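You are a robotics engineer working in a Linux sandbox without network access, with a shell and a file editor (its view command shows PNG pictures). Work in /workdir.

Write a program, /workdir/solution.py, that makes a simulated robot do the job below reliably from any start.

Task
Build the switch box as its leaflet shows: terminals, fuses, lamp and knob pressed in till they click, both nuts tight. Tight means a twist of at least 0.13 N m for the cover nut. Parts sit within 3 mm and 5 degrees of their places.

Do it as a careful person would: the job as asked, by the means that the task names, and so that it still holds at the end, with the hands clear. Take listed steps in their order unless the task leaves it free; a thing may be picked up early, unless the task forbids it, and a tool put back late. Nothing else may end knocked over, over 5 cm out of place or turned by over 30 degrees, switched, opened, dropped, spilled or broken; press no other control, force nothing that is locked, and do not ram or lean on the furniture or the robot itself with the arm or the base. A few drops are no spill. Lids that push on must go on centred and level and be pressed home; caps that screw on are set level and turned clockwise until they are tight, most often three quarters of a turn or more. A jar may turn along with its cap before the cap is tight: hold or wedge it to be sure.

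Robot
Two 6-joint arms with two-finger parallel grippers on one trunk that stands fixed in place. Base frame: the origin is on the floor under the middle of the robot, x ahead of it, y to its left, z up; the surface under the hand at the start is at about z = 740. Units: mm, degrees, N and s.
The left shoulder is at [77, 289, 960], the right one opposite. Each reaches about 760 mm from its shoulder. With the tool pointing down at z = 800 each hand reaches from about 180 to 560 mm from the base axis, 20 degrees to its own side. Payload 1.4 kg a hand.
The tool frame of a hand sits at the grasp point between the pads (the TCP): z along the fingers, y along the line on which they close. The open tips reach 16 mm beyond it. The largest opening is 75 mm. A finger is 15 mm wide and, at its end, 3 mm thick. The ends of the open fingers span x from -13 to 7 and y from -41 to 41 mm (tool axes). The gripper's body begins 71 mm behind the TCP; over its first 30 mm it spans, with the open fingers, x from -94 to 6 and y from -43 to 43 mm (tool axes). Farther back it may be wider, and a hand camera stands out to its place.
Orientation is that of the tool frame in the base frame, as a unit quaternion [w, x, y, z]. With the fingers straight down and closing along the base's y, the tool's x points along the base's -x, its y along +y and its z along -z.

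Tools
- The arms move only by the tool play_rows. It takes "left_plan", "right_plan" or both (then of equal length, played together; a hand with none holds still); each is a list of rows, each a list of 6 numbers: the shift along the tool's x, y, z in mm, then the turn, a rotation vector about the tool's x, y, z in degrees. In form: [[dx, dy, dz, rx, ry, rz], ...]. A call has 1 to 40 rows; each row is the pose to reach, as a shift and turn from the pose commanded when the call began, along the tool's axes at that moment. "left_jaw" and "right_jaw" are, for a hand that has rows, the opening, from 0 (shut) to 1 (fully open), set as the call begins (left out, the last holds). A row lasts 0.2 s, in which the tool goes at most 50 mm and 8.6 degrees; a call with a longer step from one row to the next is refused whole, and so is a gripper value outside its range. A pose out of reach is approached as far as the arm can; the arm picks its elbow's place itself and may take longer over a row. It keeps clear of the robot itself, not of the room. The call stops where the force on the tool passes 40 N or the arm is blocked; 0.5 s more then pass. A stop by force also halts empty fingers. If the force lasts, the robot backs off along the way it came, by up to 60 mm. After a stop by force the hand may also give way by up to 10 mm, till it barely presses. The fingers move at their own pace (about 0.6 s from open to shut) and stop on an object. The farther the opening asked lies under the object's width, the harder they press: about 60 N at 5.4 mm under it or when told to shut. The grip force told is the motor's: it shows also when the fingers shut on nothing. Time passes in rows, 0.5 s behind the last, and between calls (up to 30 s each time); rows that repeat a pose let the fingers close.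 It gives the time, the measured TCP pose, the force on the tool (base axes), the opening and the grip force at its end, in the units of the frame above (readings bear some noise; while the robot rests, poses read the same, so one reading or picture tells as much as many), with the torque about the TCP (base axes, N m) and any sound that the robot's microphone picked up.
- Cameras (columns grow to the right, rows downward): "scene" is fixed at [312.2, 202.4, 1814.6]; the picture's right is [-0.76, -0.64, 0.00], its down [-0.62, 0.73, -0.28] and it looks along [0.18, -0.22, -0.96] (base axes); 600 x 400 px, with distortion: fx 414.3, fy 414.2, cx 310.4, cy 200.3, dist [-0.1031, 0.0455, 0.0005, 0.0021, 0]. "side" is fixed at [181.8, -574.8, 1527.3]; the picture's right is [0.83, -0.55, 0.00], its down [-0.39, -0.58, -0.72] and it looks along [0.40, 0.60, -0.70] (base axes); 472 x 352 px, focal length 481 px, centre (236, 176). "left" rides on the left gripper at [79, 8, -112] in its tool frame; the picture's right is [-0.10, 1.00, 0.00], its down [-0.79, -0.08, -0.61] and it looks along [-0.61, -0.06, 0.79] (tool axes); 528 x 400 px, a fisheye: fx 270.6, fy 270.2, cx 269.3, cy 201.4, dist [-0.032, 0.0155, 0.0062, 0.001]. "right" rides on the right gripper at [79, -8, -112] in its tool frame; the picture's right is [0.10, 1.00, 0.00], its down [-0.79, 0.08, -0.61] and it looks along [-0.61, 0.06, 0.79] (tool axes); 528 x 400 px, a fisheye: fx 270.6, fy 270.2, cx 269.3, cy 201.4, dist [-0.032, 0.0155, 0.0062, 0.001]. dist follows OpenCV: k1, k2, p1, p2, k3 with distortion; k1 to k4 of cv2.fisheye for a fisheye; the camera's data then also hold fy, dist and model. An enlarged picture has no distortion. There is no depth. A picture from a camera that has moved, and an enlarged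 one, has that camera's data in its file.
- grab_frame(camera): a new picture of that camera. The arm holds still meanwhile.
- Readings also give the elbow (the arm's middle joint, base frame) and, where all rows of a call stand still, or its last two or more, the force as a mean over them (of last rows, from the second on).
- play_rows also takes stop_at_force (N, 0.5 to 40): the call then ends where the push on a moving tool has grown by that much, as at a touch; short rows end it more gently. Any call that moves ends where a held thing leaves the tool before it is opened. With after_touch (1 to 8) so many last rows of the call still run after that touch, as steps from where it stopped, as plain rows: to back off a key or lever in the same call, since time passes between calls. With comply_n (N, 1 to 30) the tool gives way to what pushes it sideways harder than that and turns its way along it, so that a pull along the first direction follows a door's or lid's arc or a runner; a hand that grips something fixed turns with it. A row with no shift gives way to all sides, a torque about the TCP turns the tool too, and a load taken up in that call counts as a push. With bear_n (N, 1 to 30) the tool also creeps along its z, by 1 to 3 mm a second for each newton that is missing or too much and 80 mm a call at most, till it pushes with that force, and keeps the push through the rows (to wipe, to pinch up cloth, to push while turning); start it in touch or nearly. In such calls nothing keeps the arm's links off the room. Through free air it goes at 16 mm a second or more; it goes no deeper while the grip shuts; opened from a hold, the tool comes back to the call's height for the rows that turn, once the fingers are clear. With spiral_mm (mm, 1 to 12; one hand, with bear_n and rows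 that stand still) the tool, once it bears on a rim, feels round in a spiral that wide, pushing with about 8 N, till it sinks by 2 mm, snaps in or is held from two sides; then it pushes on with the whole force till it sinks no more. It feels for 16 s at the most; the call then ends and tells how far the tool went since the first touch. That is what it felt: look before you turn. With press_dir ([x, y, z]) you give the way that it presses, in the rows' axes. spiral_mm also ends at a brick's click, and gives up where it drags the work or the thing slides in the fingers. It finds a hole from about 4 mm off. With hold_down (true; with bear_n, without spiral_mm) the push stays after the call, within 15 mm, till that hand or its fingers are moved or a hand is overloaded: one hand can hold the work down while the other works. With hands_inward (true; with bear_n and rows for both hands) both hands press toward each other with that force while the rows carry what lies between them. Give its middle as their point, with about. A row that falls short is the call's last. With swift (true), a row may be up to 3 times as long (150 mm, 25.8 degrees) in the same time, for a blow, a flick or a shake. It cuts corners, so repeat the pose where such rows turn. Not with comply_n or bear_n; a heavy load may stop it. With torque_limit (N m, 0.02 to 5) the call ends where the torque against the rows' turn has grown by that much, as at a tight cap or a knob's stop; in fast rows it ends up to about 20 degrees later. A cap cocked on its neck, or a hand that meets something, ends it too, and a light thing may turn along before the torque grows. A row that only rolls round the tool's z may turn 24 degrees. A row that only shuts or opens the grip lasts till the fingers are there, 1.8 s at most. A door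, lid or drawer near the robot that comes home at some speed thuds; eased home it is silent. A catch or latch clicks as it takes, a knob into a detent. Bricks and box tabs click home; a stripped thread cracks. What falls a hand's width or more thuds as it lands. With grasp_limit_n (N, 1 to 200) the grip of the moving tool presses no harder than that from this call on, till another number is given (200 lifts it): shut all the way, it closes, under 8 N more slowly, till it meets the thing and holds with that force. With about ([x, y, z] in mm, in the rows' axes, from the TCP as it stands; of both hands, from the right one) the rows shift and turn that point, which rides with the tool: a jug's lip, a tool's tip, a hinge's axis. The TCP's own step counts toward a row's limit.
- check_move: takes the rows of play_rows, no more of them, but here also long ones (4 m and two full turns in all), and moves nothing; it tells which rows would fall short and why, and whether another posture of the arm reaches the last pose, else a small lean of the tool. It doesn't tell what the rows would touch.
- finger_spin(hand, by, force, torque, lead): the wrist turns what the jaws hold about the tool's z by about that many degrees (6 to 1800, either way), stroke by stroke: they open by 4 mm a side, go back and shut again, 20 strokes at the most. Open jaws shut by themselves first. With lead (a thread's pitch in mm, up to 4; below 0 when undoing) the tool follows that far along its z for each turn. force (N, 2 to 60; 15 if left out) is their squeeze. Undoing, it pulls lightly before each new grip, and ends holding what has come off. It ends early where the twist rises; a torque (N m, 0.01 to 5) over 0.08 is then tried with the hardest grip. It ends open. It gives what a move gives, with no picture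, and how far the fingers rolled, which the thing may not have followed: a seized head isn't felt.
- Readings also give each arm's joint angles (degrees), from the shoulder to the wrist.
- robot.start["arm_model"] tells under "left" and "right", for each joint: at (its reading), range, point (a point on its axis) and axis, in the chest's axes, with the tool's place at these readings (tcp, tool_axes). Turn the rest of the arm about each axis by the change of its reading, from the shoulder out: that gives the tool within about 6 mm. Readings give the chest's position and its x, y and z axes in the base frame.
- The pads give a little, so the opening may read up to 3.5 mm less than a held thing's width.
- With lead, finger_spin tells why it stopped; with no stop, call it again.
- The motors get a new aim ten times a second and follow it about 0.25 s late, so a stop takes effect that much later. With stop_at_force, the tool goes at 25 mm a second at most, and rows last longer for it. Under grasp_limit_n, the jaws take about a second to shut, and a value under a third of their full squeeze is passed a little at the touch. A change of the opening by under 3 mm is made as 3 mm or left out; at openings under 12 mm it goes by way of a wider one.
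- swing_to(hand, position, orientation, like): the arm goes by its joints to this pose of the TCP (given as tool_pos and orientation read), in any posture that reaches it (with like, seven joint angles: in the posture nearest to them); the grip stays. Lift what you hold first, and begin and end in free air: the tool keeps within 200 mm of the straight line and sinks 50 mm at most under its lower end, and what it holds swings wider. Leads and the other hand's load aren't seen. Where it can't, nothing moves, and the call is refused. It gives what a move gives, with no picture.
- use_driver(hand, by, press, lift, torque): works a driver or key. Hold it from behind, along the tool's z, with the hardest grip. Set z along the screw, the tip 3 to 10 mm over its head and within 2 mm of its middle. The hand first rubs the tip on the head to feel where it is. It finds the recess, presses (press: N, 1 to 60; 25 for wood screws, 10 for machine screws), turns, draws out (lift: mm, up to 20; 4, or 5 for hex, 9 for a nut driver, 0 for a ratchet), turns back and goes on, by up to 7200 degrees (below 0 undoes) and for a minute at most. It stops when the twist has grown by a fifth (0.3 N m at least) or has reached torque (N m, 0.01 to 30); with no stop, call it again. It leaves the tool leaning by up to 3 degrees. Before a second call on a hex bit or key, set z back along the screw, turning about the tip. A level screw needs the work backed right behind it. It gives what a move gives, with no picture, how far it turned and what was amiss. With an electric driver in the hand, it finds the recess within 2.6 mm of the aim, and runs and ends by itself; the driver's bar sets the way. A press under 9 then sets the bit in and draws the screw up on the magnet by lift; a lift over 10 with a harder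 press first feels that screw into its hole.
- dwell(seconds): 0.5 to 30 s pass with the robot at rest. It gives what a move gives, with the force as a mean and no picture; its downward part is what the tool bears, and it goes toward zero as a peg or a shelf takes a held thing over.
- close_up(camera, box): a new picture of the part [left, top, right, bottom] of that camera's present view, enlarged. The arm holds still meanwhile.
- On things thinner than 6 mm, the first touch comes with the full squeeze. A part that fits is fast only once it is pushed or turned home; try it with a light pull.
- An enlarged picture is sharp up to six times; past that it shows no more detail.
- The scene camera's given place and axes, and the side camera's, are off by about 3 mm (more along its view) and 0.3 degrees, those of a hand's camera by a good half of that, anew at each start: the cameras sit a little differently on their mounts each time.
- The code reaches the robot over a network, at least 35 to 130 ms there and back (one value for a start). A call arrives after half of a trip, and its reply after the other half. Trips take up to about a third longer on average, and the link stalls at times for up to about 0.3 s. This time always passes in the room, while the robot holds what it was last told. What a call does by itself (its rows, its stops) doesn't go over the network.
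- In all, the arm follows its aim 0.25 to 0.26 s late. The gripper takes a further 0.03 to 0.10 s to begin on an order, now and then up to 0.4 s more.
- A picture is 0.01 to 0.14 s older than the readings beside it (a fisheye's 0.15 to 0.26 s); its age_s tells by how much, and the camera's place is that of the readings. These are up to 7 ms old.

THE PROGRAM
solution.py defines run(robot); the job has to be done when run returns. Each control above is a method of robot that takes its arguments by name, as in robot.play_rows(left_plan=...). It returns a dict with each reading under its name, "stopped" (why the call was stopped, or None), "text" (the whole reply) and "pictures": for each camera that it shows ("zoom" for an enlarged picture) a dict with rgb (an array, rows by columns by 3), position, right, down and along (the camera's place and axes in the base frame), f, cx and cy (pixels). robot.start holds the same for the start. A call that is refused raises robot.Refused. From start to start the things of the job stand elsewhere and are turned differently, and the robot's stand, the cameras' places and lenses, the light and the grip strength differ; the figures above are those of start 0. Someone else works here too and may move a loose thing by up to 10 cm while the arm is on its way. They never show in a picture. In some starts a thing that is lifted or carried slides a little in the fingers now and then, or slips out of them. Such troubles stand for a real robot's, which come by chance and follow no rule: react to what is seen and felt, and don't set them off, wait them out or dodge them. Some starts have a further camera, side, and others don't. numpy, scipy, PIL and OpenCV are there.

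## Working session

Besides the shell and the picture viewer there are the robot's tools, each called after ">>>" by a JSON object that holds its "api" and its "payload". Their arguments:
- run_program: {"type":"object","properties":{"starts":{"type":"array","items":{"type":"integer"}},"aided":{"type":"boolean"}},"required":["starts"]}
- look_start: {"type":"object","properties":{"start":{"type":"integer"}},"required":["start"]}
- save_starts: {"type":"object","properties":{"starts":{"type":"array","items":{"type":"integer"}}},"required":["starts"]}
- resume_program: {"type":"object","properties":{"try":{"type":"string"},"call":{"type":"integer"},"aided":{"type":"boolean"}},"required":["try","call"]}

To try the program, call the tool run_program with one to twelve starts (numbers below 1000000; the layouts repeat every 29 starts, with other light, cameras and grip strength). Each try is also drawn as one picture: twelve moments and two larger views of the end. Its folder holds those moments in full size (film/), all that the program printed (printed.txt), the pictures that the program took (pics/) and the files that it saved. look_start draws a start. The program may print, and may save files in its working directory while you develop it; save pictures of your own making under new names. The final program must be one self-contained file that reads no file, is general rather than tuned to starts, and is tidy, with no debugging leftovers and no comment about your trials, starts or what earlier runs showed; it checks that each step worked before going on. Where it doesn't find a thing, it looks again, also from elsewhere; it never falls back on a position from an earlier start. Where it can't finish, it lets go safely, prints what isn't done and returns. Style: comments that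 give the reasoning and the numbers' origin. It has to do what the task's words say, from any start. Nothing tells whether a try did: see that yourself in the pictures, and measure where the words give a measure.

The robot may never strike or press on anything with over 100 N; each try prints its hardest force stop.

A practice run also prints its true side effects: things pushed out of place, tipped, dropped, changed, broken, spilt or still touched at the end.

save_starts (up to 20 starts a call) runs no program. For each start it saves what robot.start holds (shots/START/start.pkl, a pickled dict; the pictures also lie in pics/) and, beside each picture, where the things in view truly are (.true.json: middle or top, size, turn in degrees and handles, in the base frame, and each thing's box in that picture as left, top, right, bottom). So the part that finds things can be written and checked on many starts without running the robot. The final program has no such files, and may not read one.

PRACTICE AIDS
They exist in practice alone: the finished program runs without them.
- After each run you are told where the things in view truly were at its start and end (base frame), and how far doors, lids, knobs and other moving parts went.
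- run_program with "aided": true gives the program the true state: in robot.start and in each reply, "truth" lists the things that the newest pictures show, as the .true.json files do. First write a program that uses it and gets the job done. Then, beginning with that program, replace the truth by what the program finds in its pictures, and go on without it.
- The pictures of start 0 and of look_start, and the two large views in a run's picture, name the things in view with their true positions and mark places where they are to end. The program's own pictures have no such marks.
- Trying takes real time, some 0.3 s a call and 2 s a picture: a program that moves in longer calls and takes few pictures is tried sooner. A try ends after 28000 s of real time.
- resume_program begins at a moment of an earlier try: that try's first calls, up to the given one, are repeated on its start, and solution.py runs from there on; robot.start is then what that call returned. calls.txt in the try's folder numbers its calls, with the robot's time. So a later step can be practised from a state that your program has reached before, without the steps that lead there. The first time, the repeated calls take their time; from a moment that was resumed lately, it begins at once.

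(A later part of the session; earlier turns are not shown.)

```bash
cd /workdir && cat lib/models.py lib/tracing.py lib/devtools.py lib/head.txt
```

```text
from shapes import *

# ----------------------------------------------------------------------------------------------------
# The things. All sizes were measured in enlarged pictures. The box's frame has its origin on the board
# under the box's middle; the switch is at its -x side and the rail at its +y end.
# ----------------------------------------------------------------------------------------------------

RIM, COVER_TOP, STUD_TOP, SHAFT_TOP = 42.0, 44.5, 58.0, 55.0
RAIL_X, RAIL_TOP, HOLDER_TOP = 15.95, 11.0, 18.0
SLOTS, HOLDERS, STUDS = (16.0, 33.0, 50.0), (-15.9, -45.9), (76.0, -76.0)     # their y
NOTCH_X, NOTCH_Y, NOTCH_FLOOR = -30.0, 90.0, 20.0
SHAFT, LAMP_HOLE = (-36.0, 40.0), (-36.0, -40.0)
BOARD, BOARD_HALF = 12.0, np.array([160.0, 330.0])      # its thickness, and half its size round the box
NESTS, NEST_TOP = [(35.0, -175.0), (35.0, -235.0)], 12.0      # pairs of bars on which a fuse can stand
LAMP_RING, COVER_REST = (35.0, -295.0), (85.0, 225.0)


def box_shape():
    s = Shape(2.0)
    for m in (1, -1):
        s.block(m * 58.9, m * 56, -91.5, 91.5, 0, RIM, '')
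        s.line((m * 58.9, -91.5, RIM), (m * 58.9, 91.5, RIM))
        for z in (4.3, RIM):
            s.line((m * 56, -88.5, z), (m * 56, 88.5, z))
        s.line((-56, m * 88.5, 4.3), (56, m * 88.5, 4.3))
        for z in (1.1, 3.6):        # the base plate
            s.line((-59, m * 91.6, z), (59, m * 91.6, z))
            s.line((m * 59, -91.6, z), (m * 59, 91.6, z))
        for corner, notch in ((-58.9, NOTCH_X - 11), (58.9, NOTCH_X + 11)):
            s.block(corner, notch, m * 91.5, m * 88.5, 0, RIM, '')
            for y, x in ((m * 91.5, corner), (m * 88.5, corner * 56 / 59)):
                s.line((x, y, RIM), (notch, y, RIM), (notch, y, NOTCH_FLOOR), (NOTCH_X, y, NOTCH_FLOOR))
            s.line((corner, m * 91.5, 4), (corner, m * 91.5, RIM))
        s.block(NOTCH_X - 11, NOTCH_X + 11, m * 91.5, m * 88.5, 0, NOTCH_FLOOR, '')
    s.block(-58.9, 58.9, -91.5, 91.5, 0, 4.3, '')
    for y in STUDS:
        s.rod(0, y, 4.85, 4, RIM)
        s.paint('brass')
        s.rod(0, y, 2.85, RIM, STUD_TOP - 1, 's')
        s.circle(0, y, STUD_TOP, 1.9)
    s.rod(*SHAFT, 12.8, 4, 35.85)
    s.paint('dark')
    s.rod(*SHAFT, 3.0, 36, SHAFT_TOP - 1, 's')
    s.circle(*SHAFT, SHAFT_TOP + 0.2, 1.8)
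    for y in HOLDERS:
        s.block(RAIL_X - 22.9, RAIL_X + 22.9, y - 10.85, y + 10.85, 4.6, HOLDER_TOP, 'lh', 2.0)
        for m in (1, -1):
            s.circle(RAIL_X + m * 12, y, HOLDER_TOP, 3.35)
    s.block(RAIL_X - 11, RAIL_X + 11, 4, 61.9, 4, RAIL_TOP, 'h')
    s.paint('brass')
    for y in 7.5 + 17 * np.arange(4):       # the dividers between the terminals' slots
        s.prism([(y - 0.65, RAIL_TOP), (y + 0.65, RAIL_TOP), (y + 0.65, 17), (y, 19.1), (y - 0.65, 17)],
                0, RAIL_X - 11, RAIL_X + 11, '')
        s.paint('dark')
        s.line((RAIL_X - 11, y, 19.1), (RAIL_X + 11, y, 19.1))
        for m in (1, -1):
            s.line(*[(RAIL_X + x, y + m * 0.65, z) for x, z in ((-11, 17), (-11, RAIL_TOP), (11, RAIL_TOP), (11, 17))])
    return s.done()


def fixtures_shape():
    """What stands fixed on the board beside the box."""
    s = Shape(1.5)
    for (x, y), m in itertools.product(NESTS, (1, -1)):
        s.block(x - 21, x + 21, y + m * 4.5, y + m * 11.5, 0, NEST_TOP)
    for a in range(0, 360, 45):
        s.prism([np.add(LAMP_RING, rot(Z * b)[:2, 0] * r) for b, r in ((a, 9), (a, 12.5), (a + 45, 12.5), (a + 45, 9))],
                2, 0, 11.5, '')
    s.block(*np.add(np.repeat(COVER_REST, 2), (-58, 58, -70, 70)), 0, NEST_TOP, '')
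    return s.done()


def ground_shape():
    """The board and the table under it."""
    s = Shape(8.0)
    s.block(*np.c_[-BOARD_HALF, BOARD_HALF].ravel(), -BOARD, 0, 'h')
    s.block(-600, 600, -900, 900, -BOARD - 50, -BOARD, '')
    return s.done()


def surroundings_shape():
    """Room that is left to other things: all behind the board, and a low layer off its ends."""
    s = Shape(8.0)
    x, y = BOARD_HALF
    s.block(x + 35, 600, -900, 900, -BOARD, 300, '')
    for m in (1, -1):
        s.block(-x - 40, 600, m * (y + 60), m * 900, -BOARD, 30, '')
    return s.done()


# A part's frame has its origin in the part's middle and stands as the part does in the finished box.
def terminal_shape():
    s = Shape(1.3)
    s.soft_block((-20, -7, -8), (20, 7, 14), 0.8)
    for m in (1, -1):
        s.prism([(m * 20, -8), (m * 20, -14), (m * 13.4, -14), (m * 11.3, -10.9), (m * 11.3, -8)], 1, -7, 7)
        s.circle(m * 9, 0, 14.2, 3.5)
        s.line(*[(m * 20.1, y, z) for y, z in rectangle(-4, 4, -3, 5) + [(-4, -3)]])
    return s.done()


def fuse_shape():
    s = Shape(1.3)
    s.soft_block((-21, -9, -4), (21, 9, 14), 1.5)
    for m in (1, -1):
        s.rod(m * 12, 0, 2.95, -11, -4, 'hs')
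        s.paint('brass')
        s.rod(m * 12, 0, 1.3, -14, -11, 'l')
    return s.done()


def grommet_shape():
    s = Shape(1.3)
    s.block(-10.6, 10.6, -2.02, 2.02, -8.7, 12.6, '')
    for m in (1, -1):
        flange = [(m * y, z) for y, z in ((6.55, 12.6), (6.55, -12.6), (3.53, -12.6), (2.02, -9.6), (2.02, 12.6))]
        s.prism(flange, 0, -14.05, 14.05, 'lh')
        for y, z in flange[:3]:
            s.line((-14.05, y, z), (14.05, y, z))
        s.line(*[(m * x, y, 12.6) for x, y in ((14.05, 2.02), (10.6, 2.02), (10.6, -2.02), (14.05, -2.02))])
        s.line((m * 10.6, 2.02, -8.7), (m * 10.6, -2.02, -8.7))
    return s.done()


def nut_shape():
    s = Shape(1.1)
    s.rod(0, 0, 10.7, -2.35, 7.4)
    s.rod(0, 0, 7.2, -7.3, -2.35, 'ls')
    s.circle(0, 0, 7.4, 3.2)
    s.circle(0, 0, -7.3, 3.6)
    return s.done()


def knob_shape():
    s = Shape(1.3)
    s.rod(0, 0, 13.7, -8, 3, 'ls')
    s.dome(13.1, 3, 8, 1.8)
    return s.done()


def lamp_shape():
    s = Shape(1.0)
    s.dome(8.8, 3.8, 16, 4.1)
    s.circle(0, 0, 3.8, 8.8)
    s.rod(0, 0, 10.95, 0, 2.5, 'ls')
    s.paint('pale')
    s.circle(0, 0, 3.1, 10.45)
    s.rod(0, 0, 7.4, -16, 0, 'ls')
    return s.done()


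def cover_shape():
    """The cover's origin is in the middle of its upper face."""
    s = Shape(2.0)
    s.block(-59.95, 59.95, -92.4, 92.4, RIM - COVER_TOP, 0, 'h', 3.0)
    holes = [(0, y, 3.7) for y in STUDS] + [(45, y, 1.6) for y in (7.8, 18.8, 29.8)]
    for x, y, r in holes + [(*SHAFT, 4.1), (*LAMP_HOLE, 7.8)]:
        s.circle(x, y, 0, r)
    for x in (35.9, 41.4):          # a slot
        s.line((x, 62, 0), (x, 74, 0))
    s.block(4, 16, -30, 30, 11, 21.5, '')       # the handle
    s.paint('dark')
    for m in (1, -1):
        s.block(4.6, 15.4, m * 29.1, m * 19.2, 0, 11, 'l')
        s.paint('dark')
    return s.done()


BOX, FIXTURES, GROUND, SURROUNDINGS = box_shape(), fixtures_shape(), ground_shape(), surroundings_shape()

# A finger is a wedge with a flat inner face. Rows: the tool's z, the x of its slanted back, its thickness.
TIP, FINGER_FRONT = 16.0, 6.5
FINGER = np.array([(TIP, -5.5, 2.6), (0, -19, 5.0), (-14, -28, 7.8), (-30, -49, 18), (-50, -94, 26), (-66, -94, 26)])
PAD = 0.4                                      # a finger's face lies this much outside the opening read


@functools.lru_cache(None)
def gripper_shape(opening):
    """The gripper as its camera sees it, with the fingers' outlines as edges."""
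    s = Shape(1.0)
    for m in (1, -1):
        def out(thickness):
            return m * (opening / 2 + PAD + thickness)
        for rows in zip(FINGER[:-1], FINGER[1:]):
            s.hulls.append(np.array([(x, out(y), z) for z, back, thick in rows
                                     for x in (FINGER_FRONT, back) for y in (0, thick)]))
        s.line((-26.3, out(0), -12), (-17.5, out(0), 2), (-5.3, out(0), 15.5), (5.5, out(0), TIP))
        s.line(*[(FINGER_FRONT, out(y), z) for y, z in ((0.3, 15), (1.8, 15), (2.6, 14), (5, 0), (7.8, -14))])
    s.block(-94, FINGER_FRONT, -45, 45, -100, -60, '')
    return s.done()


def gripper_skin():
    """Points all over the shut gripper, and for each the way it goes as the fingers open."""
    points, sides = [], []
    for z in np.r_[np.arange(TIP, -30, -3.0), np.arange(-32, -67, -6.0)]:
        back, thick = (np.interp(-z, -FINGER[:, 0], FINGER[:, k]) for k in (1, 2))
        gap = 3 if z > -30 else 8
        xs = np.linspace(back, FINGER_FRONT, int((FINGER_FRONT - back) / gap) + 2)
        ys = np.linspace(0, thick, int(thick / gap) + 2)
        for x, y, m in itertools.product(xs, ys, (1, -1)):
            if x in xs[[0, -1]] or y in ys[[0, -1]]:
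                points.append((x, m * (y + PAD), z))
                sides.append(m)
    # The body, the motor and wrist behind it, the camera's rod, and the camera on either side of it.
    for box in ((-94, 6.5, -45, 45, -101, -66), (-80, -8, -36, 36, -200, -101),
                (0, 75, -14, 14, -127, -115), (74, 98, -20, 20, -133, -108)):
        grid = [np.linspace(a, b, int((b - a) / 12) + 2) for a, b in zip(box[::2], box[1::2])]
        shell = [p for p in itertools.product(*grid) if any(v in g[[0, -1]] for v, g in zip(p, grid))]
        points += shell
        sides += [0] * len(shell)
    return np.array(points), np.outer(sides, Y / 2)


SKIN, SKIN_OPENING = gripper_skin()
SKIN_HULL = SKIN[ConvexHull(SKIN).vertices]
"""Development only: lines with trace(...) are stripped from the final program."""
import numpy as np,os,time,pickle
np.set_printoptions(precision=2,suppress=True,linewidth=250)
S=dict(n=0,on=False,robot=None,t0=time.time(),pics=True)
def fmt(a):
    if isinstance(a,(float,np.floating)): return f'{a:.2f}'
    return str(a)
def trace(*a,view=None,items=()):
    if not S['on']: return
    tag=''
    if view is not None and S['pics']:
        from devtools import draw,Image
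        S['n']+=1;tag=f" #{S['n']}";os.makedirs('dbg',exist_ok=True)
        Image.fromarray(draw(view,items,1.5,1.4)).save(f"dbg/{S['n']:03d}.jpg",quality=88)
        import things
        names={id(getattr(things,k)):k for k in('BOX','FIXTURES')};names.update({id(k.shape):k.name for k in vars(things).values() if type(k).__name__=='Kind'})
        def nm(sh): return names.get(id(sh),'gripper')
        with open(f"dbg/{S['n']:03d}.pkl",'wb') as f: pickle.dump(dict(what=a[0],call=S['robot'].calls if S['robot'] else 0,rgb=view.rgb,f=view.f,centre=view.centre,T=view.T,items=[(nm(i[0]),i[1]) for i in items],screens=[(nm(sh),T,g,sh.high[1] if nm(sh)!='gripper' else 2*(abs(sh.hulls[0][0,1])-.4)) for sh,T,g in view.screens]),f)
    r=S['robot']
    with open('trace.txt','a') as f: print(f"[{r.calls if r else ''} {time.time()-S['t0']:.0f}s]",*map(fmt,a),tag,file=f)
class Counting:
    def __init__(s,robot): s.r=robot;s.start=robot.start;s.Refused=robot.Refused;s.calls=0;s.time=0;s.truth=robot.start.get('truth');S['robot']=s;S['on']=True
    def __getattr__(s,n):
        f=getattr(s.r,n)
        def g(**k):
            r=f(**k);s.calls+=1;s.last=r
            if r.get('truth'): s.truth=r['truth']
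            s.time=r.get('time_s',getattr(s,'time',0))
            return r
        return g

def checkpoint(obj,tag=''):
    """Saves the program's state, so that resume_program can go on from this call."""
    r=S['robot']
    if not S['on'] or r is None: return
    os.makedirs('ckpt',exist_ok=True)
    class P(pickle.Pickler):
        def persistent_id(s,o):
            if o is r: return 'robot'
            if o is r.Refused: return 'refused'
            if type(o).__name__=='Kind': return 'kind:'+o.name
            if isinstance(o,dict) and 'pictures' in o and 'text' in o: return 'reply'
    with open(f'ckpt/{r.calls:04d}.pkl','wb') as f: P(f).dump((obj,S['n']))
    trace('CKPT',r.calls,tag,'t=',getattr(r,'time',0))
def restore(robot,name,call):
    import things
    r=Counting(robot);r.calls=call
    class U(pickle.Unpickler):
        def persistent_load(s,i):
            if i=='robot': return r
            if i=='refused': return robot.Refused
            if i=='reply': return robot.start
            return getattr(things,i[5:].upper())
    obj,S['n']=U(open(f'/workdir/runs/{name}/ckpt/{call:04d}.pkl','rb')).load()
    return obj
import sys,json,glob,pickle,time
from things import *
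from PIL import Image
np.set_printoptions(precision=2,suppress=True,linewidth=200)
KINDS={'cover panel':COVER,'cable grommet':GROMMET,'cover nut':NUT,'fuse carrier':FUSE,'pilot lamp':LAMP,'fluted knob':KNOB,'grey terminal':TERMINAL,'blue terminal':TERMINAL,'green terminal':TERMINAL}
TONES={'cover panel':'pale','cable grommet':'dark','cover nut':'brass','fuse carrier':'pale','pilot lamp':'red','fluted knob':'dark','grey terminal':'pale','blue terminal':'blue','green terminal':'green'}
def truth_of(i):
    th={}
    for f in glob.glob(f'/workdir/shots/{i%29}/pics/*.true.json'):
        for t in json.load(open(f))['things']: th[(t['name'],tuple(t['centre']))]=t
    return list(th.values())
def truth_bench(th):
    c=[t for t in th if t['name']=='switch box'][0]['centre'];B=shift([c[0],c[1],752]);parts=[]
    for t in th:
        if t['name'] in KINDS:
            k=KINDS[t['name']];T=shift(t['centre'])@turn(Z*(t['yaw']+90))@turn(X*t['tilt'])
            if k is COVER: T=shift([t['centre'][0],t['centre'][1],767])
            parts.append(Part(t['name'],k,TONES[t['name']],T))
    return Bench(parts,B,B)
class FakeRobot:
    def __init__(s,i): s.start=pickle.load(open(f'/workdir/shots/{i}/start.pkl','rb'))
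def draw(view,items,scale=1,gain=1.0):
    im=np.clip(cv2.resize(view.rgb,None,fx=scale,fy=scale,interpolation=cv2.INTER_CUBIC)*gain,0,255).astype(np.uint8)
    for it in items:
        sh,T=it[:2];col=it[2] if len(it)>2 else (255,0,255)
        p,t=view.visible(sh,T)
        for u,v in (view.project(apply(T,p))+.5)*scale-.5:
            cv2.circle(im,(int(u*16),int(v*16)),10,col,-1,cv2.LINE_AA,4)
    return im
def sheet(ims,cols,name='/workdir/tmp/m.png'):
    h=max(i.shape[0] for i in ims);w=max(i.shape[1] for i in ims)
    W=np.zeros((h*((len(ims)+cols-1)//cols),w*cols,3),np.uint8)
    for i,m in enumerate(ims): W[(i//cols)*h:(i//cols)*h+m.shape[0],(i%cols)*w:(i%cols)*w+m.shape[1]]=m
    Image.fromarray(W).save(name)
def describe(m,B):
    def tl(T):
        T=T@m.grasp;return f"{'CD' if T[2,0]<0 else 'BD'}{angle(T[:3,2],-Z):.0f}"
    e=inv(B)@m.end;sk=rvec(m.part.kind.nearest_twin(m.start,m.lies)@inv(m.lies))
    return ('' if norm(sk)<1 else f'SKEW{sk.round()} ')+f"{m.arm.hand[0]} w{m.width:.0f} d{m.part.kind.depths[m.index]} {tl(m.start)}>{tl(m.end)} ({m.costs[0]:.1f},{m.costs[1]:.1f})"+('' if m.last else f"@{e[0,3]:.0f},{e[1,3]:.0f},{e[2,3]:.0f}")

def load_dbg(f):
    import things
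    d=pickle.load(open(f,'rb'))
    def sh(n,w=0): return gripper_shape(round(w)) if n=='gripper' else getattr(things,n) if n.isupper() else getattr(things,n.upper()).shape
    v=View(dict(rgb=d['rgb'],f=d['f'],cx=d['centre'][0]+.5,cy=d['centre'][1]+.5),d['T'],[(sh(n,w),T,g) for n,T,g,w in d['screens']])
    return d['what'],v,d['items']
"""Builds the switch box as its leaflet shows, with two soft arms and their cameras.

The parts are found by their colours and edges in the scene camera's picture. The readings of the arms are
some millimetres and degrees off, so each hand learns where it truly is from pictures of the box. A planner
picks the hand and grasp for each part, and lays the part down to take it anew where one grasp won't do.
Each part is lined up by sight, pressed or screwed home, and looked at before the next one is fetched.
"""
```

```bash
cd /workdir && cat lib/vision.py lib/shapes.py; cat tmp/edit1.py tmp/ov.sh tmp/tr.sh tmp/p2.py tmp/p3.py
```

```text
from models import *

# ----------------------------------------------------------------------------------------------------
# Fitting shapes to pictures
# ----------------------------------------------------------------------------------------------------


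def camera_frame(picture):
    axes = np.array([picture['right'], picture['down'], picture['along']], float).T
    return frame(Rotation.from_matrix(axes).as_matrix(), picture['position'])


def lens_pixels(picture, points):
    """Where points (camera's frame) show in a camera's whole picture, with its lens's distortion."""
    ray = points[:, :2] / np.maximum(points[:, 2:], 1)
    r = norm(ray)[:, None] + 1e-9
    d = picture.get('dist', np.zeros(4))
    if picture.get('model') == 'fisheye':
        t = np.arctan(r)
        ray = ray * t / r * (1 + d[0] * t ** 2 + d[1] * t ** 4 + d[2] * t ** 6 + d[3] * t ** 8)
    else:
        ray = ray * (1 + d[0] * np.minimum(r, 1) ** 2 + d[1] * np.minimum(r, 1) ** 4)
    return ray * [picture['f'], picture.get('fy', picture['f'])] + [picture['cx'], picture['cy']]


def zoom_box(picture, points, least=0):
    """The part of a camera's picture to enlarge so that it shows the points, if any of them are in view."""
    size = np.array(picture['rgb'].shape[1::-1])
    uv = np.clip(lens_pixels(picture, points), 0, size)
    # An enlarged picture gains detail up to six times.
    form = np.ones(2) if picture.get('model') == 'fisheye' else size / size[0]
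    half = np.minimum(form * max((np.ptp(uv, axis=0) / form).max() / 2 + 3, size[0] / 12, least), size / 2)
    middle = np.clip((uv.min(axis=0) + uv.max(axis=0)) / 2, half, size - half)
    return [int(v) for v in np.r_[middle - half, middle + half]]


def sample(image, uv):
    return cv2.remap(image, np.float32(uv[None]), None, cv2.INTER_LINEAR, borderMode=cv2.BORDER_REPLICATE)[0].astype(float)


class View:
    """An enlarged (so undistorted) picture, its camera's pose, and the things that may hide others in it."""

    def __init__(self, picture, T, screens=()):
        self.rgb, self.T, self.screens = picture['rgb'], T, list(screens)
        self.f, self.centre = picture['f'], np.array([picture['cx'], picture['cy']]) - 0.5
        self.size = np.array(self.rgb.shape[1::-1])
        self.tone = cv2.GaussianBlur(self.rgb.astype(np.float32), (0, 0), 0.8) + 25

    def pixels(self, points):
        """Pixels of points that are given in the camera's frame."""
        return points[..., :2] / np.maximum(points[..., 2:], 1) * self.f + self.centre

    def project(self, points):
        return self.pixels(apply(inv(self.T), points))

    def rays(self, uv):
        return np.c_[(np.atleast_2d(uv) - self.centre) / self.f, np.ones(len(np.atleast_2d(uv)))] @ self.T[:3, :3].T

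    def grid(self, n):
        """Pixels that are spread evenly over the picture, n by n."""
        return (np.array(list(np.ndindex(n, n))) + 0.5) / n * self.size

    def inside(self, uv, rim=3):
        return ((uv >= rim) & (uv <= self.size - 1 - rim)).all(axis=-1)

    def unscreened(self, points):
        """Which points no screen hides."""
        free = np.ones(len(points), bool)
        for shape, place, grow in self.screens:
            back = inv(place)
            free[free] = ~shape.hides(apply(back, points[free]), apply(back, self.T[:3, 3]), grow)
        return free

    def visible(self, shape, T):
        """Points and tangents (shape's frame) of the edges that can be seen with the shape at T."""
        eye = apply(inv(T), self.T[:3, 3])
        points, tangents = shape.edges(eye)
        end_on = np.abs((unit(points - eye) * tangents).sum(axis=1)) > 0.97
        keep = np.flatnonzero(self.inside(self.project(apply(T, points))) & ~end_on)
        keep = keep[~shape.hides(points[keep], eye)]
        keep = keep[self.unscreened(apply(T, points[keep]))]
        return points[keep], tangents[keep]

    def normals(self, points, tangents):
        """Pixels of edge points (camera's frame) and the edges' normals in the picture."""
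        uv = self.pixels(points)
        along = unit(self.pixels(points + 0.2 * tangents) - uv)
        return uv, np.c_[-along[:, 1], along[:, 0]]

    def crossings(self, uv, normal, reach):
        """Edges met within `reach` pixels along each normal: their offsets and their weights (0 to 1)."""
        steps = np.arange(-reach - 2, reach + 3)
        along = np.c_[normal[:, 1], -normal[:, 0]]
        profile = 0
        for side in (-2, 0, 2):
            at = (uv[:, None] + side * along[:, None] + steps[:, None] * normal[:, None]).astype(np.float32)
            profile = profile + cv2.remap(self.tone, at, None, cv2.INTER_LINEAR, borderMode=cv2.BORDER_REPLICATE) / 3
        slope = norm(profile[:, 2:] - profile[:, :-2])
        before, here, after = slope[:, :-2], slope[:, 1:-1], slope[:, 2:]
        peak = (here > before) & (here >= after)
        offset = steps[2:-2] + peak * 0.5 * (before - after) / np.minimum(before - 2 * here + after, -1e-6)
        # An edge is to count alike in light and shade. A step of 8 % is about three times the pictures' grain.
        step = norm((profile[:, 3:-1] - profile[:, 1:-3]) / profile[:, 2:-2])
        return offset, peak * step ** 3 / (step ** 3 + 0.08 ** 3)

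    def misses(self, points, tangents, T, blur):
        """Each edge point's miss in pixels, its weight, and its derivative by a twist in the shape's frame.

        Edges that are found farther off than about `blur` pixels count little."""
        C = inv(self.T) @ T
        seen = apply(C, points)
        uv, normal = self.normals(seen, tangents @ C[:3, :3].T)
        offset, weight = self.crossings(uv, normal, int(2.5 * blur) + 1)
        weight = weight * np.exp(-0.5 * (offset / blur) ** 2)
        miss = (weight * offset).sum(axis=1) / (weight.sum(axis=1) + 1e-6)
        slope = np.c_[normal, -(normal * seen[:, :2]).sum(axis=1) / seen[:, 2]] * self.f / seen[:, 2:] @ C[:3, :3]
        return miss, weight.max(axis=1), np.c_[slope, np.radians(np.cross(points, slope))]


class Fit:
    """A shape moved from T till its edges lie on those of the pictures.

    `spread` is the covariance (or six deviations) of the twist, in the shape's frame, by which the shape may
    differ from `prior`. `found` is the share of its `count` visible edge points that the pictures show."""

    def __init__(self, views, shape, T, spread, blurs=(6, 4, 2.5, 1.5, 1.2), prior=None):
        prior = T if prior is None else prior
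        spread = np.asarray(spread, float)
        stiff = np.linalg.inv(spread) if spread.ndim == 2 else np.diag(spread ** -2.0)
        found, self.information = np.zeros(0), np.zeros((6, 6))
        for blur in blurs:
            seen = [(view, *view.visible(shape, T)) for view in views]
            seen = [s for s in seen if len(s[1]) > 3]
            for _ in range(3 if seen else 0):
                terms = [view.misses(points, tangents, T, blur) for view, points, tangents in seen]
                miss, found, slope = (np.concatenate(x) for x in zip(*terms))
                # Neighbouring points err alike, so each counts as a measure to two blurs only.
                weighted = slope * found[:, None] / (2 * blur) ** 2
                self.information = weighted.T @ slope
                pull = weighted.T @ miss - stiff @ untwist(inv(prior) @ T)
                T = T @ twist(np.linalg.solve(self.information + stiff, pull))
        self.T, self.count, self.found = T, len(found), found.sum() / max(len(found), 1)
        self.shown = found, [apply(T, points) for _, points, _ in seen]
        self.change = untwist(inv(prior) @ T)
        self.strain = float(self.change @ stiff @ self.change)
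        self.spread = np.linalg.inv(self.information + stiff)

    def evidence(self, view, cell):
        """The length of edges, in cells of so many pixels, that speak for the fit, less those that speak against it.

        Edges that fall together in the picture count once."""
        found, points = self.shown
        if not len(points):
            return 0.0
        cells = np.unique(view.project(points[0]) // cell, axis=0, return_inverse=True)[1].ravel()
        return (np.bincount(cells, found) / np.bincount(cells) - 0.35).sum()


def search(view, shape, T, reach, turns=(0,), count=3):
    """Poses of the shape whose edges suit the picture best, up to `reach` pixels aside and turned by `turns`."""
    small = cv2.resize(np.log(view.tone), None, fx=0.5, fy=0.5, interpolation=cv2.INTER_AREA)
    gx, gy = (cv2.Sobel(small, cv2.CV_32F, *d, scale=0.25) for d in ((1, 0), (0, 1)))
    whole = np.sqrt((gx ** 2 + gy ** 2).sum(axis=2))
    n = int(reach / 2)
    maps = []
    for a in np.arange(12) * np.pi / 12:
        across = norm(gx * np.cos(a) + gy * np.sin(a))
        suits = (across / (whole + 1e-6)) ** 8 * whole ** 2 / (whole ** 2 + 0.15 ** 2)
        maps.append(np.pad(cv2.GaussianBlur(suits.astype(np.float32), (0, 0), 1.2), n))
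    points, tangents = view.visible(shape, T)
    if len(points) < 4:
        return [T]
    some = slice(None, None, 1 + len(points) // 300)
    middle = apply(inv(view.T) @ T, points.mean(axis=0))
    results = []
    for degrees in turns:
        C = turn(unit(middle) * degrees) @ inv(view.T) @ T
        uv, normal = view.normals(apply(C, points[some]), tangents[some] @ C[:3, :3].T)
        kind = np.round(np.arctan2(normal[:, 1], normal[:, 0]) * 12 / np.pi).astype(int) % 12
        score = np.zeros((2 * n + 1, 2 * n + 1), np.float32)
        for (u, v), k in zip((uv[view.inside(uv)] / 2).astype(int), kind[view.inside(uv)]):
            score += maps[k][v:v + 2 * n + 1, u:u + 2 * n + 1]
        for v, u in np.argwhere((score == cv2.dilate(score, np.ones((5, 5)))) & (score > 0.7 * score.max())):
            aim = np.r_[(view.pixels(middle) + 2 * np.array([u - n, v - n]) - view.centre) / view.f, 1]
            results.append((score[v, u], view.T @ turn(np.degrees(np.cross(unit(middle), unit(aim)))) @ C))
    results.sort(key=lambda result: -result[0])
    return [pose for _, pose in results[:count]] or [T]


def scene_view(robot, points, zoom, scale):
    """Enlarged scene pictures that cover the points, joined into one view straight down with `scale` pixels a mm."""
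    lens = robot.grab_frame(camera='scene')['pictures']['scene']
    size, axes = np.array(lens['rgb'].shape[1::-1]), camera_frame(lens)[:3, :3]
    T = frame(np.c_[-Y, -X, -Z], lens['position'])
    f = scale * (T[2, 3] - points[:, 2].min())
    seen = apply(inv(T), points)
    uv = seen[:, :2] / seen[:, 2:] * f
    lens_matrix = np.c_[np.eye(3, 2) * f, np.r_[-uv.min(axis=0), 1]]
    rgb = np.zeros((*np.ptp(uv, axis=0).astype(int)[::-1], 3), np.uint8)
    # The tiles overlap by an eighth, since an enlarged picture doesn't bend as the whole one does.
    uv = np.clip(lens_pixels(lens, apply(inv(camera_frame(lens)), points)), 0, size)
    half, pitch = size / zoom / 2, size / zoom * 7 / 8
    for tile in np.unique((uv - uv.min(axis=0)) // pitch, axis=0):
        middle = np.clip(uv.min(axis=0) + (tile + 0.5) * pitch, half, size - half)
        picture = robot.close_up(camera='scene', box=[int(v) for v in np.r_[middle - half, middle + half]])['pictures']['zoom']
        view = View(picture, camera_frame(picture))
        # Each picture has its own exposure; that of the whole one is taken for all.
        some = view.grid(30)
        whole = sample(lens['rgb'], lens_pixels(lens, view.rays(some) @ axes * 1000))
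        gain = np.median((whole + 1) / (sample(view.rgb, some) + 1))
        warp = lens_matrix @ T[:3, :3].T @ view.T[:3, :3] @ np.linalg.inv(np.c_[np.eye(3, 2) * view.f, np.r_[view.centre, 1]])
        cv2.warpPerspective(cv2.convertScaleAbs(view.rgb, alpha=gain), warp, rgb.shape[1::-1], rgb,
                            cv2.INTER_LINEAR, cv2.BORDER_TRANSPARENT)
    return View({'rgb': rgb, 'f': f, 'cx': lens_matrix[0, 2] + 0.5, 'cy': lens_matrix[1, 2] + 0.5}, T)
from geometry import *

# ----------------------------------------------------------------------------------------------------
# Shapes
# ----------------------------------------------------------------------------------------------------


class Shape:
    """A thing as convex solids (to hide and to collide) and as edges (to be found in pictures)."""

    def __init__(self, step):
        self.step = step
        self.hulls, self.rods, self.soft, self.rounding, self.tones = [], [], [], {}, {}
        self.points, self.tangents = np.zeros((0, 3)), np.zeros((0, 3))

    def paint(self, tone):
        """Gives the solid that was added last a colour of its own."""
        self.tones[len(self.hulls) - 1] = tone

    def add_edge(self, points, tangents):
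        self.points = np.vstack([self.points, points])
        self.tangents = np.vstack([self.tangents, tangents])

    def line(self, *corners):
        for a, b in zip(np.array(corners[:-1], float), np.array(corners[1:], float)):
            n = max(1, round(norm(b - a) / self.step - 0.13))
            self.add_edge(a + np.outer((np.arange(n) + 0.5) / n, b - a), np.tile(unit(b - a), (n, 1)))

    def circle(self, x, y, z, r):
        a = np.linspace(0, 2 * np.pi, max(12, int(2 * np.pi * r / self.step)), endpoint=False)
        self.add_edge(np.c_[x + r * np.cos(a), y + r * np.sin(a), z + 0 * a], np.c_[-np.sin(a), np.cos(a), 0 * a])

    def prism(self, outline, axis, low, high, edges='lhs'):
        """A convex outline drawn out along an axis, with edges at its (l)ow end, (h)igh end and (s)ides."""
        ends = [np.insert(np.array(outline, float), axis, v, axis=1) for v in (low, high)]
        self.hulls.append(np.vstack(ends))
        for key, ring in zip('lh', ends):
            if key in edges:
                self.line(*ring, ring[0])
        if 's' in edges:
            for a, b in zip(*ends):
                self.line(a, b)

    def block(self, x0, x1, y0, y1, z0, z1, edges='lhs', cut=0.0):
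        self.prism(rectangle(x0, x1, y0, y1, cut), 2, z0, z1, edges)

    def soft_block(self, low, high, r):
        """A block whose edges are rounded with radius r."""
        self.block(*np.c_[low, high].ravel(), '')
        self.rounding[len(self.hulls) - 1] = 0.35 * r
        middle, half, axes = np.add(low, high) / 2, np.subtract(high, low) / 2 - r, np.eye(3)
        for k, a, b in itertools.product(range(3), (-1, 1), (-1, 1)):
            a, b = a * axes[k - 1], b * axes[k - 2]
            for t in np.linspace(-half[k], half[k], round(2 * half[k] / self.step - 0.13) + 2)[1:-1]:
                self.soft.append([middle + (a + b) * half + t * axes[k], axes[k], a * r, b * r])

    def rod(self, x, y, r, z0, z1, edges='lhs'):
        a = np.arange(12) * np.pi / 6
        self.prism(np.c_[x + r * np.cos(a), y + r * np.sin(a)], 2, z0, z1, '')
        for key, z in zip('lh', (z0, z1)):
            if key in edges:
                self.circle(x, y, z, r)
        if 's' in edges:
            self.rods.append((x, y, r, z0, z1))

    def dome(self, r, z0, z1, rounding):
        """A rod round the z axis whose upper edge is rounded."""
        self.rods.append((0, 0, r, z0, z1 - rounding))
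        outs = np.array([rot(Z * a) @ X for a in np.arange(0, 360, 360 / int(2 * np.pi * r / self.step))])
        self.soft += [[out * (r - rounding) + Z * (z1 - rounding), np.cross(Z, out), out * rounding, Z * rounding]
                      for out in outs]
        rings = ((r, z0), (r, z1 - rounding), (r - 0.3 * rounding, z1 - 0.3 * rounding), (r - rounding, z1))
        self.hulls.append(np.array([rot(Z * a) @ (x, 0, z) for x, z in rings for a in range(0, 360, 30)]))

    def done(self):
        faces = [np.unique(ConvexHull(h).equations.round(5), axis=0) for h in self.hulls]
        most = max(len(f) for f in faces)
        self.planes = np.array([np.vstack([f] + [f[:1]] * (most - len(f))) for f in faces], np.float32)
        self.rounding = np.array([[self.rounding.get(i, 0)] for i in range(len(faces))], np.float32)
        self.corners = np.vstack(self.hulls)
        self.low, self.high = self.corners.min(axis=0), self.corners.max(axis=0)
        self.soft = np.reshape(self.soft, (-1, 4, 3))
        return self

    def edges(self, eye):
        """Points and tangents of all edges, with the outlines of round parts as seen from `eye`."""
        points, tangents = [self.points], [self.tangents]
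        if len(self.soft):
            # A rounded edge shows where the view grazes it; a tight one also between two faces that are seen.
            core, along, a, b = self.soft.transpose(1, 0, 2)
            facing = [((eye - core - n) * n).sum(axis=1) > 0 for n in (a, b)]
            graze = unit(np.cross(along, eye - core))
            graze *= np.sign((graze * (a + b)).sum(axis=1, keepdims=True))
            out = np.where((facing[0] != facing[1])[:, None], graze, unit(a + b) * (norm(a) < 2.6)[:, None])
            points.append(core + out * norm(a)[:, None])
            tangents.append(along)
        for x, y, r, z0, z1 in self.rods:
            n = max(2, round((z1 - z0) / self.step - 0.13))
            z = z0 + (np.arange(n) + 0.5) / n * (z1 - z0)
            toward = np.arctan2(eye[1] - y, eye[0] - x)
            aside = np.arccos(r / max(np.hypot(eye[0] - x, eye[1] - y), r))
            for a in (toward - aside, toward + aside):
                points.append(np.c_[x + r * np.cos(a) + 0 * z, y + r * np.sin(a) + 0 * z, z])
                tangents.append(np.tile(Z, (n, 1)))
        return np.vstack(points), np.vstack(tangents)

    def hides(self, points, eye, grow=-0.12):
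        """Which points the solids, grown by `grow`, hide from `eye`."""
        normal, offset = self.planes[..., :3], self.planes[..., 3] + self.rounding - np.float32(grow)
        start = (normal @ eye.astype(np.float32) + offset)[..., None]
        rate = normal @ (points - eye).astype(np.float32).T
        t = -start / np.where(np.abs(rate) < 1e-6, np.float32(1e-6), rate)
        enter = np.where(rate <= -1e-6, t, 0).max(axis=1)
        leave = np.where(rate > -1e-6, t, 1).min(axis=1)
        return (enter < np.minimum(leave, 1)).any(axis=0)

    def distance(self, points):
        """Each point's distance from the nearest solid (below 0 inside; too small off corners)."""
        heights = self.planes[..., :3] @ np.asarray(points, np.float32).T + self.planes[..., 3:]
        return heights.max(axis=1).min(axis=0)

    def top(self, points):
        """The height of the highest solid over or under each point (-inf beside them all)."""
        sides = self.planes[..., :2] @ np.asarray(points, np.float32)[:, :2].T + self.planes[..., 3:]
        up = self.planes[..., 2:3]
        z = np.where(up > 0.01, -sides / np.maximum(up, 0.01), np.inf).min(axis=1)
        return np.where((sides + up * z[:, None]).max(axis=1) < 0.05, z, -np.inf).max(axis=0)

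    def skin(self):
        """Points on the solids' edges, at most 4 mm apart."""
        pairs = [h[list(pair)] for h in self.hulls for face in ConvexHull(h).simplices
                 for pair in itertools.combinations(face, 2)]
        points = np.vstack([np.linspace(a, b, int(norm(b - a) / 4) + 2) for a, b in pairs])
        return points[np.unique((points / 2).round(), axis=0, return_index=True)[1]]
def sub(path,*pairs):
    s=open(path).read()
    for a,b in zip(pairs[::2],pairs[1::2]):
        assert s.count(a)==1,(path,s.count(a),a)
        s=s.replace(a,b)
    open(path,'w').write(s)
def cut(path,start,end,new):
    s=open(path).read();assert s.count(start)==1,(start,s.count(start));a=s.index(start);b=s.index(end,a) if end else len(s)
    open(path,'w').write(s[:a]+new+s[b:])
grep -e PLAN -e TROUBLE -e INSPECT -e SURVEY -e CKPT -e HAND-F -e tighten /workdir/runs/$1*/trace.txt | cut -c1-${2:-230}
awk -F'[][ ]' -v a=$2 -v b=$3 '$2>=a && $2<=b' /workdir/runs/$1*/trace.txt | grep -v -e ' cand ' -e '] found ' -e '  lead' | sed 's/; the commanded pose.*//; s/  */ /g; s/\[ /[/g' | cut -c1-${4:-210}
"""Plans the whole job offline on the stored benches."""
import sys,time;sys.path.insert(0,'/workdir/lib')
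from devtools import *
from job import *
import tracing
B=pickle.load(open('/workdir/tmp/benches.pkl','rb'))
class R(FakeRobot): Refused=KeyError
for i in [int(a) for a in sys.argv[1:] if a.isdigit()] or range(29):
    j=Job(R(i));b=j.bench
    if i in B: b.board,b.box,ps=B[i]
    else: tb=truth_bench(truth_of(i));b.board=b.box=tb.box;ps=[(p.name,p.T) for p in tb.parts]
    ps=list(ps)
    for p in b.parts:
        k=[n for n,(name,T) in enumerate(ps) if name==p.name][0];p.T=ps.pop(k)[1]
    out=[];tot=0;t0=time.time()
    for p,seat in j.steps:
        t=time.time()
        try: pl=j.plan(p.name,seat,[])
        except Mishap as e: out.append(f'  NONE {e}');continue
        tot+=len(pl);worst=max(max(m.costs[0],m.costs[1]-(0 if not m.last else .6)) for m in pl)
        extra=''
        if seat.fastening=='thread': e=j.hands[pl[-1].arm].stroke_ends(seat,pl[-1]);extra=f' stroke {e[0]-e[1]:.0f}'
        if '-v' in sys.argv or len(pl)>3 or worst>0.9 or extra and e[0]-e[1]<100: out.append(f"   {p.name[:8]} {time.time()-t:.1f}s "+' | '.join(describe(m,b.box) for m in pl)+extra)
        q=pl[0].part;q.T=b.box@seat.T;q.seated=True
    print(i,'moves',tot,f'{time.time()-t0:.0f}s',*['\n'+o for o in out],flush=True)
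import sys,time;sys.path.insert(0,'/workdir/lib')
from devtools import *
from job import *
B=pickle.load(open('/workdir/tmp/benches.pkl','rb'))
class R(FakeRobot): Refused=KeyError
def bench(i):
    j=Job(R(i));b=j.bench;b.board,b.box,ps=B[i];ps=list(ps)
    for p in b.parts:
        k=[n for n,(name,T) in enumerate(ps) if name==p.name][0];p.T=ps.pop(k)[1]
    return j
if __name__=='__main__':
  for i,name,xy in [(7,'cable grommet',(610,-25)),(9,'grey terminal',(615,-375)),(13,'grey terminal',(626,-273)),(16,'grey terminal',(648,-219)),(27,'grey terminal',(645,-81))]:
    j=bench(i);b=j.bench;p=min([p for p in b.parts if p.name==name],key=lambda p:norm(p.T[:2,3]-xy))
    print(i,name,p.T[:3,3],'rel',(inv(b.board)@p.T)[:3,3],'axes',p.T[:3,0],p.T[:3,1],p.T[:3,2])
    pl=Planner(b,list(j.hands),p,15);k=p.kind
    T=(p.T@k.twins)[:,None]@k.grasps;c=pl.reach_costs(p.T,b.box[2,3]-BOARD)
    for a,arm in enumerate(j.hands):
        ok=np.argwhere(np.isfinite(c[a]));r=np.minimum(*(joint_room(arm.joints(shift(Z*z)@T)) for z in(0,LIFT)))
        print('  ',arm.hand,'reachable',len(ok),'best room',r[T[...,2,2]<-.35].max())
        res=[(min(b.gripper_clearance(T[t,g],[k.widths[g]+7],p)[:2]),np.array(b.gripper_clearance(T[t,g],[k.widths[g]+7],p)),k.widths[g],k.depths[g],angle(T[t,g,:3,2],-Z),'CD' if T[t,g,2,0]<0 else 'BD',r[t,g]) for t,g in ok]
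        for x in sorted(res,key=lambda x:-x[0])[:4]: print('      ',*[np.round(v,1) if not isinstance(v,str) else v for v in x[1:]])
```

```bash
cd /workdir && cp -r lib lib_ctx7 && cat tmp/k3.py && sed -n 1,60p tmp/k1.py && ls runs | tail -8
```

```text
import sys;sys.argv=sys.argv[:1]
from k2 import *
out=pickle.load(open('kin.pkl','rb'))
for run,rr in out.items():
    i=int(run.split('start')[1].strip('/'));st=pickle.load(open(f"/workdir/shots/{i}/start.pkl",'rb'))
    class R: start=st
    b=[t for t in truth_of(i) if t['name']=='switch box'][0]['centre']
    for h in SIDE:
        a=Arm(R,h);rs=[]
        for r in rr:
            if r['h']==h and r['f']>.6:
                C=r['true']@a.mount
                rs.append(dict(q=r['q'],slack=np.clip((r['qc']-r['q'])/np.array([.2,1,1,.5,.6,.5]),-1,1),mount=a.mount,true=C,M=np.block([[np.eye(3),skew_cols(np.array(b)-C[:3,3])[:3]],[np.zeros((3,3)),np.eye(3)]])))
        if len(rs)<5: continue
        for model in ('A','C0.01'):
            x=least_squares(lambda x:np.r_[(res(x,h,rs,model)*w).ravel(),x/SD],np.zeros(30),x_scale=SD).x
            e=res(x,h,rs,model);T0=tool(h,a.q,0*a.q,x,model);F=fk(h,a.q)
            print(run,h,len(rs),model,e.std(0),'o',x[:6].round(1),'g',x[7:11].round(2),'b',x[18:24].round(1),'m',x[24:].round(1),'home',(T0-F)[:3,3].round(1))
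import sys;sys.path.insert(0,'/workdir/lib')
from devtools import *
np.set_printoptions(precision=2,suppress=True,linewidth=250)
def skew_cols(c): return np.vstack([np.radians(np.cross(np.eye(3),c)).T,np.eye(3)])
def feats(r,use):
    h,q=r['hand'],r['q'];T=fk(h,q);C=T@r['mount'];J=jacobian(h,q,r['mount'][:3,3]);R=T[:3,:3];g=weight_torques(h,q);F=[];s=[];nm=[]
    def add(n,f,sd): F.append(f);s.extend(sd);nm.append((n,len(sd)))
    if 'o' in use: add('o',J,[3]*6)
    if 'g' in use: add('g',(J*g)[:,1:5],[.3,.3,1,1])
    if 'p' in use: add('p',J*r['slack'],[.3]*6)
    add('m',np.hstack([np.vstack([C[:3,:3],0*R]),np.vstack([0*R,C[:3,:3]])]),[1.8,1.8,2.2,.2,.2,.2])
    if 'b' in use: add('b',np.hstack([np.eye(6,3),skew_cols(C[:3,3]-BASE[h])]),[4,4,3,.35,.35,.3])
    if 'B' in use: add('B',np.hstack([np.eye(6,3),skew_cols(C[:3,3]-BASE[h])]),[.5,.5,.5,.05,.05,.1])
    if 'W' in use: add('W',np.hstack([np.eye(6,3),skew_cols(C[:3,3]-BASE[h])]),[15,15,15,3,3,3])
    if 't' in use: add('t',np.hstack([np.vstack([R,0*R]),skew_cols(C[:3,3]-T[:3,3])@R]),[10,10,10,3,3,3])
    if 'r' in use: add('r',skew_cols(C[:3,3]-T[:3,3]),[3,3,3])
    if 's' in use: add('s',J*(q-[0,40,70,40,0,0])/57.3,[1]*6)
    if 'l' in use:
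        _,P,A=chain(h,q);add('l',np.vstack([np.array([unit(P[1]-P[0]),unit(P[2]-P[1]),unit(P[3]-P[2]),unit(P[4]-P[3])]).T,np.zeros((3,4))]),[4]*4)
    if 'a' in use:
        _,P,A=chain(h,q);add('a',np.hstack([skew_cols(C[:3,3]-P[k])@np.c_[unit(np.cross(A[k],P[k+1]-P[k]+1e-3*X)),unit(P[k+1]-P[k]+1e-3*X)] for k in (1,2,3)]),[1]*6)
    return np.hstack(F),np.array(s),nm
def load():
    D=[]
    for f in sorted(glob.glob('/workdir/runs/029_*/kin.pkl')):
        out,truth=pickle.load(open(f,'rb'));th=truth if isinstance(truth,list) else truth['things']
        b=[t for t in truth_of(int(f.split('start')[1].split('/')[0])) if t['name']=='switch box'][0]['centre'];B=shift([b[0],b[1],752])
        for h in SIDE:
            rs=[r for r in out if r['hand']==h and r['found']>.62]
            for r in rs:
                r['true']=B@inv(r['box'])@r['cam'];C=fk(h,r['q'])@r['mount']
                r['e']=np.r_[(r['true']-C)[:3,3],rvec(r['true']@inv(C))]
                # error of the box as seen, in the room's axes at the box
                r['M']=np.block([[np.eye(3),skew_cols(B[:3,3]+20*Z-C[:3,3])[:3]],[np.zeros((3,3)),np.eye(3)]])
            D.append((f.split('/')[-2],h,rs))
    return D
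if __name__=='__main__':
  for name,h,rs in load():
    pe=np.array([r['M']@np.r_[(r['cam']-r['pred'])[:3,3],rvec(r['cam']@inv(r['pred']))] for r in rs])
    print(name,h,len(rs),'calibrated rms',np.sqrt((pe**2).mean(0)))
    for use in sys.argv[1:]:
        w=np.array([1/.5]*3+[1/.15]*3)
        A=np.array([r['M']@feats(r,use)[0] for r in rs]);_,s,nm=feats(rs[0],use);e=np.array([r['M']@r['e'] for r in rs])
        Aw=(A*w[:,None]).reshape(-1,len(s));x=np.linalg.solve(Aw.T@Aw+np.diag(s**-2.),Aw.T@(e*w).ravel())
        k=0;o=''
        for n,c in nm: o+=f' {n}{x[k:k+c].round(1)}';k+=c
        print('  ',use,(e-A@x).std(0),o.replace('  ',' '))
023_start5
024_start5
025_start5
026_start5
027_start38
028_start38
029_start0
029_start38
```

```bash
cd /workdir && cat tmp/k2.py | head -50; cat tmp/c3.py; ls runs/029_start38 runs/028_start38 | head -30
```

```text
from k1 import *
from scipy.optimize import least_squares
SD=np.r_[[3]*6,[.01,.3,.3,1,1,.01],[.3]*6,[15,15,15,1,1,.3],[1.8,1.8,2.2,.3,.3,.3]]
def tool(h,q,sl,x,model):
    d=x[:6]+x[6:12]*weight_torques(h,q)+x[12:18]*sl
    S=shift(x[18:21])@turn(x[21:24],BASE[h])
    if model=='A': return S@fk(h,q+d)
    if model=='A0': return shift(x[18:21])@fk(h,q+d)
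    if model=='B': return turn(x[21:24],BASE[h])@fk(h,ik(h,shift(x[18:21])@fk(h,q))+d)
    if model=='B0': return fk(h,ik(h,shift(x[18:21])@fk(h,q))+d)
    if model[0]=='C':
        J=jacobian(h,q);W=np.array([1,1,1,3,3,3.]);J=J*W[:,None];lam=float(model[1:])
        return turn(x[21:24],BASE[h])@fk(h,q+d+J.T@np.linalg.solve(J@J.T+lam**2*np.eye(6),np.r_[x[18:21],0,0,0]))
def res(x,h,rs,model):
    o=[]
    for r in rs:
        C=tool(h,r['q'],r['slack'],x,model)@r['mount']@twist(x[24:])
        o.append(r['M']@np.r_[(r['true']-C)[:3,3],rvec(r['true']@inv(C))])
    return np.array(o)
w=np.array([1/.4]*3+[1/.1]*3)
for name,h,rs in load():
    st=pickle.load(open(f"/workdir/shots/{name.split('start')[1]}/start.pkl",'rb'))
    class R: start=st
    q0=Arm(R,h).q
    print(name,h,'q0',q0.round(),'elbow range',min(r['q'][2] for r in rs).round(),max(r['q'][2] for r in rs).round())
    for model in sys.argv[1:]:
        x=least_squares(lambda x:np.r_[(res(x,h,rs,model)*w).ravel(),x/SD],np.zeros(30),x_scale=SD).x
        e=res(x,h,rs,model);T0=tool(h,q0,0*q0,x,model);F=fk(h,q0)
        print('  ',model,e.std(0),'o',x[:6].round(1),'g',x[7:11].round(2),'b',x[18:24].round(1),'m',x[24:].round(1),'home',(T0-F)[:3,3].round(1),rvec(T0@inv(F)).round(1))
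import re,sys,glob
import numpy as np
np.set_printoptions(precision=1,suppress=True,linewidth=200)
q={};out=[]
for l in open(glob.glob(f'/workdir/runs/{sys.argv[1]}*/trace.txt')[0]):
    m=re.match(r'\[(\d+) .*?\]\s+play (\w) (\d+) \[(.*?)\] \[(.*?)\] \[(.*?)\]',l)
    if m: q[m[2]]=(np.array(m[4].split(),float),np.array(m[5].split(),float),m[3],np.array(m[6].split(),float))
    m=re.match(r'\[(\d+) .*?\] learn (\w)\w+ (\d+) (\d+) (\S+) (\S+) \[(.*?)\]',l)
    if m and m[2] in q and int(m[1])>45: out.append((q[m[2]][0][2],m[1],m[2],q[m[2]],m[5],m[6],np.array(m[7].split(),float)))
for e,c,h,(qq,lead,n,f),fo,st,ch in sorted(out,key=lambda o:o[0])[:int(sys.argv[2])]: print(c,h,qq,lead,f,n,fo,st,ch)
runs/028_start38:
calls.txt
film
film.png
left_scene.png
left_side.png
pics
printed.txt
right_scene.png
right_side.png
solution.py
trace.txt

runs/029_start38:
calls.txt
film
film.png
kin.pkl
pics
printed.txt
solution.py
trace.txt
```

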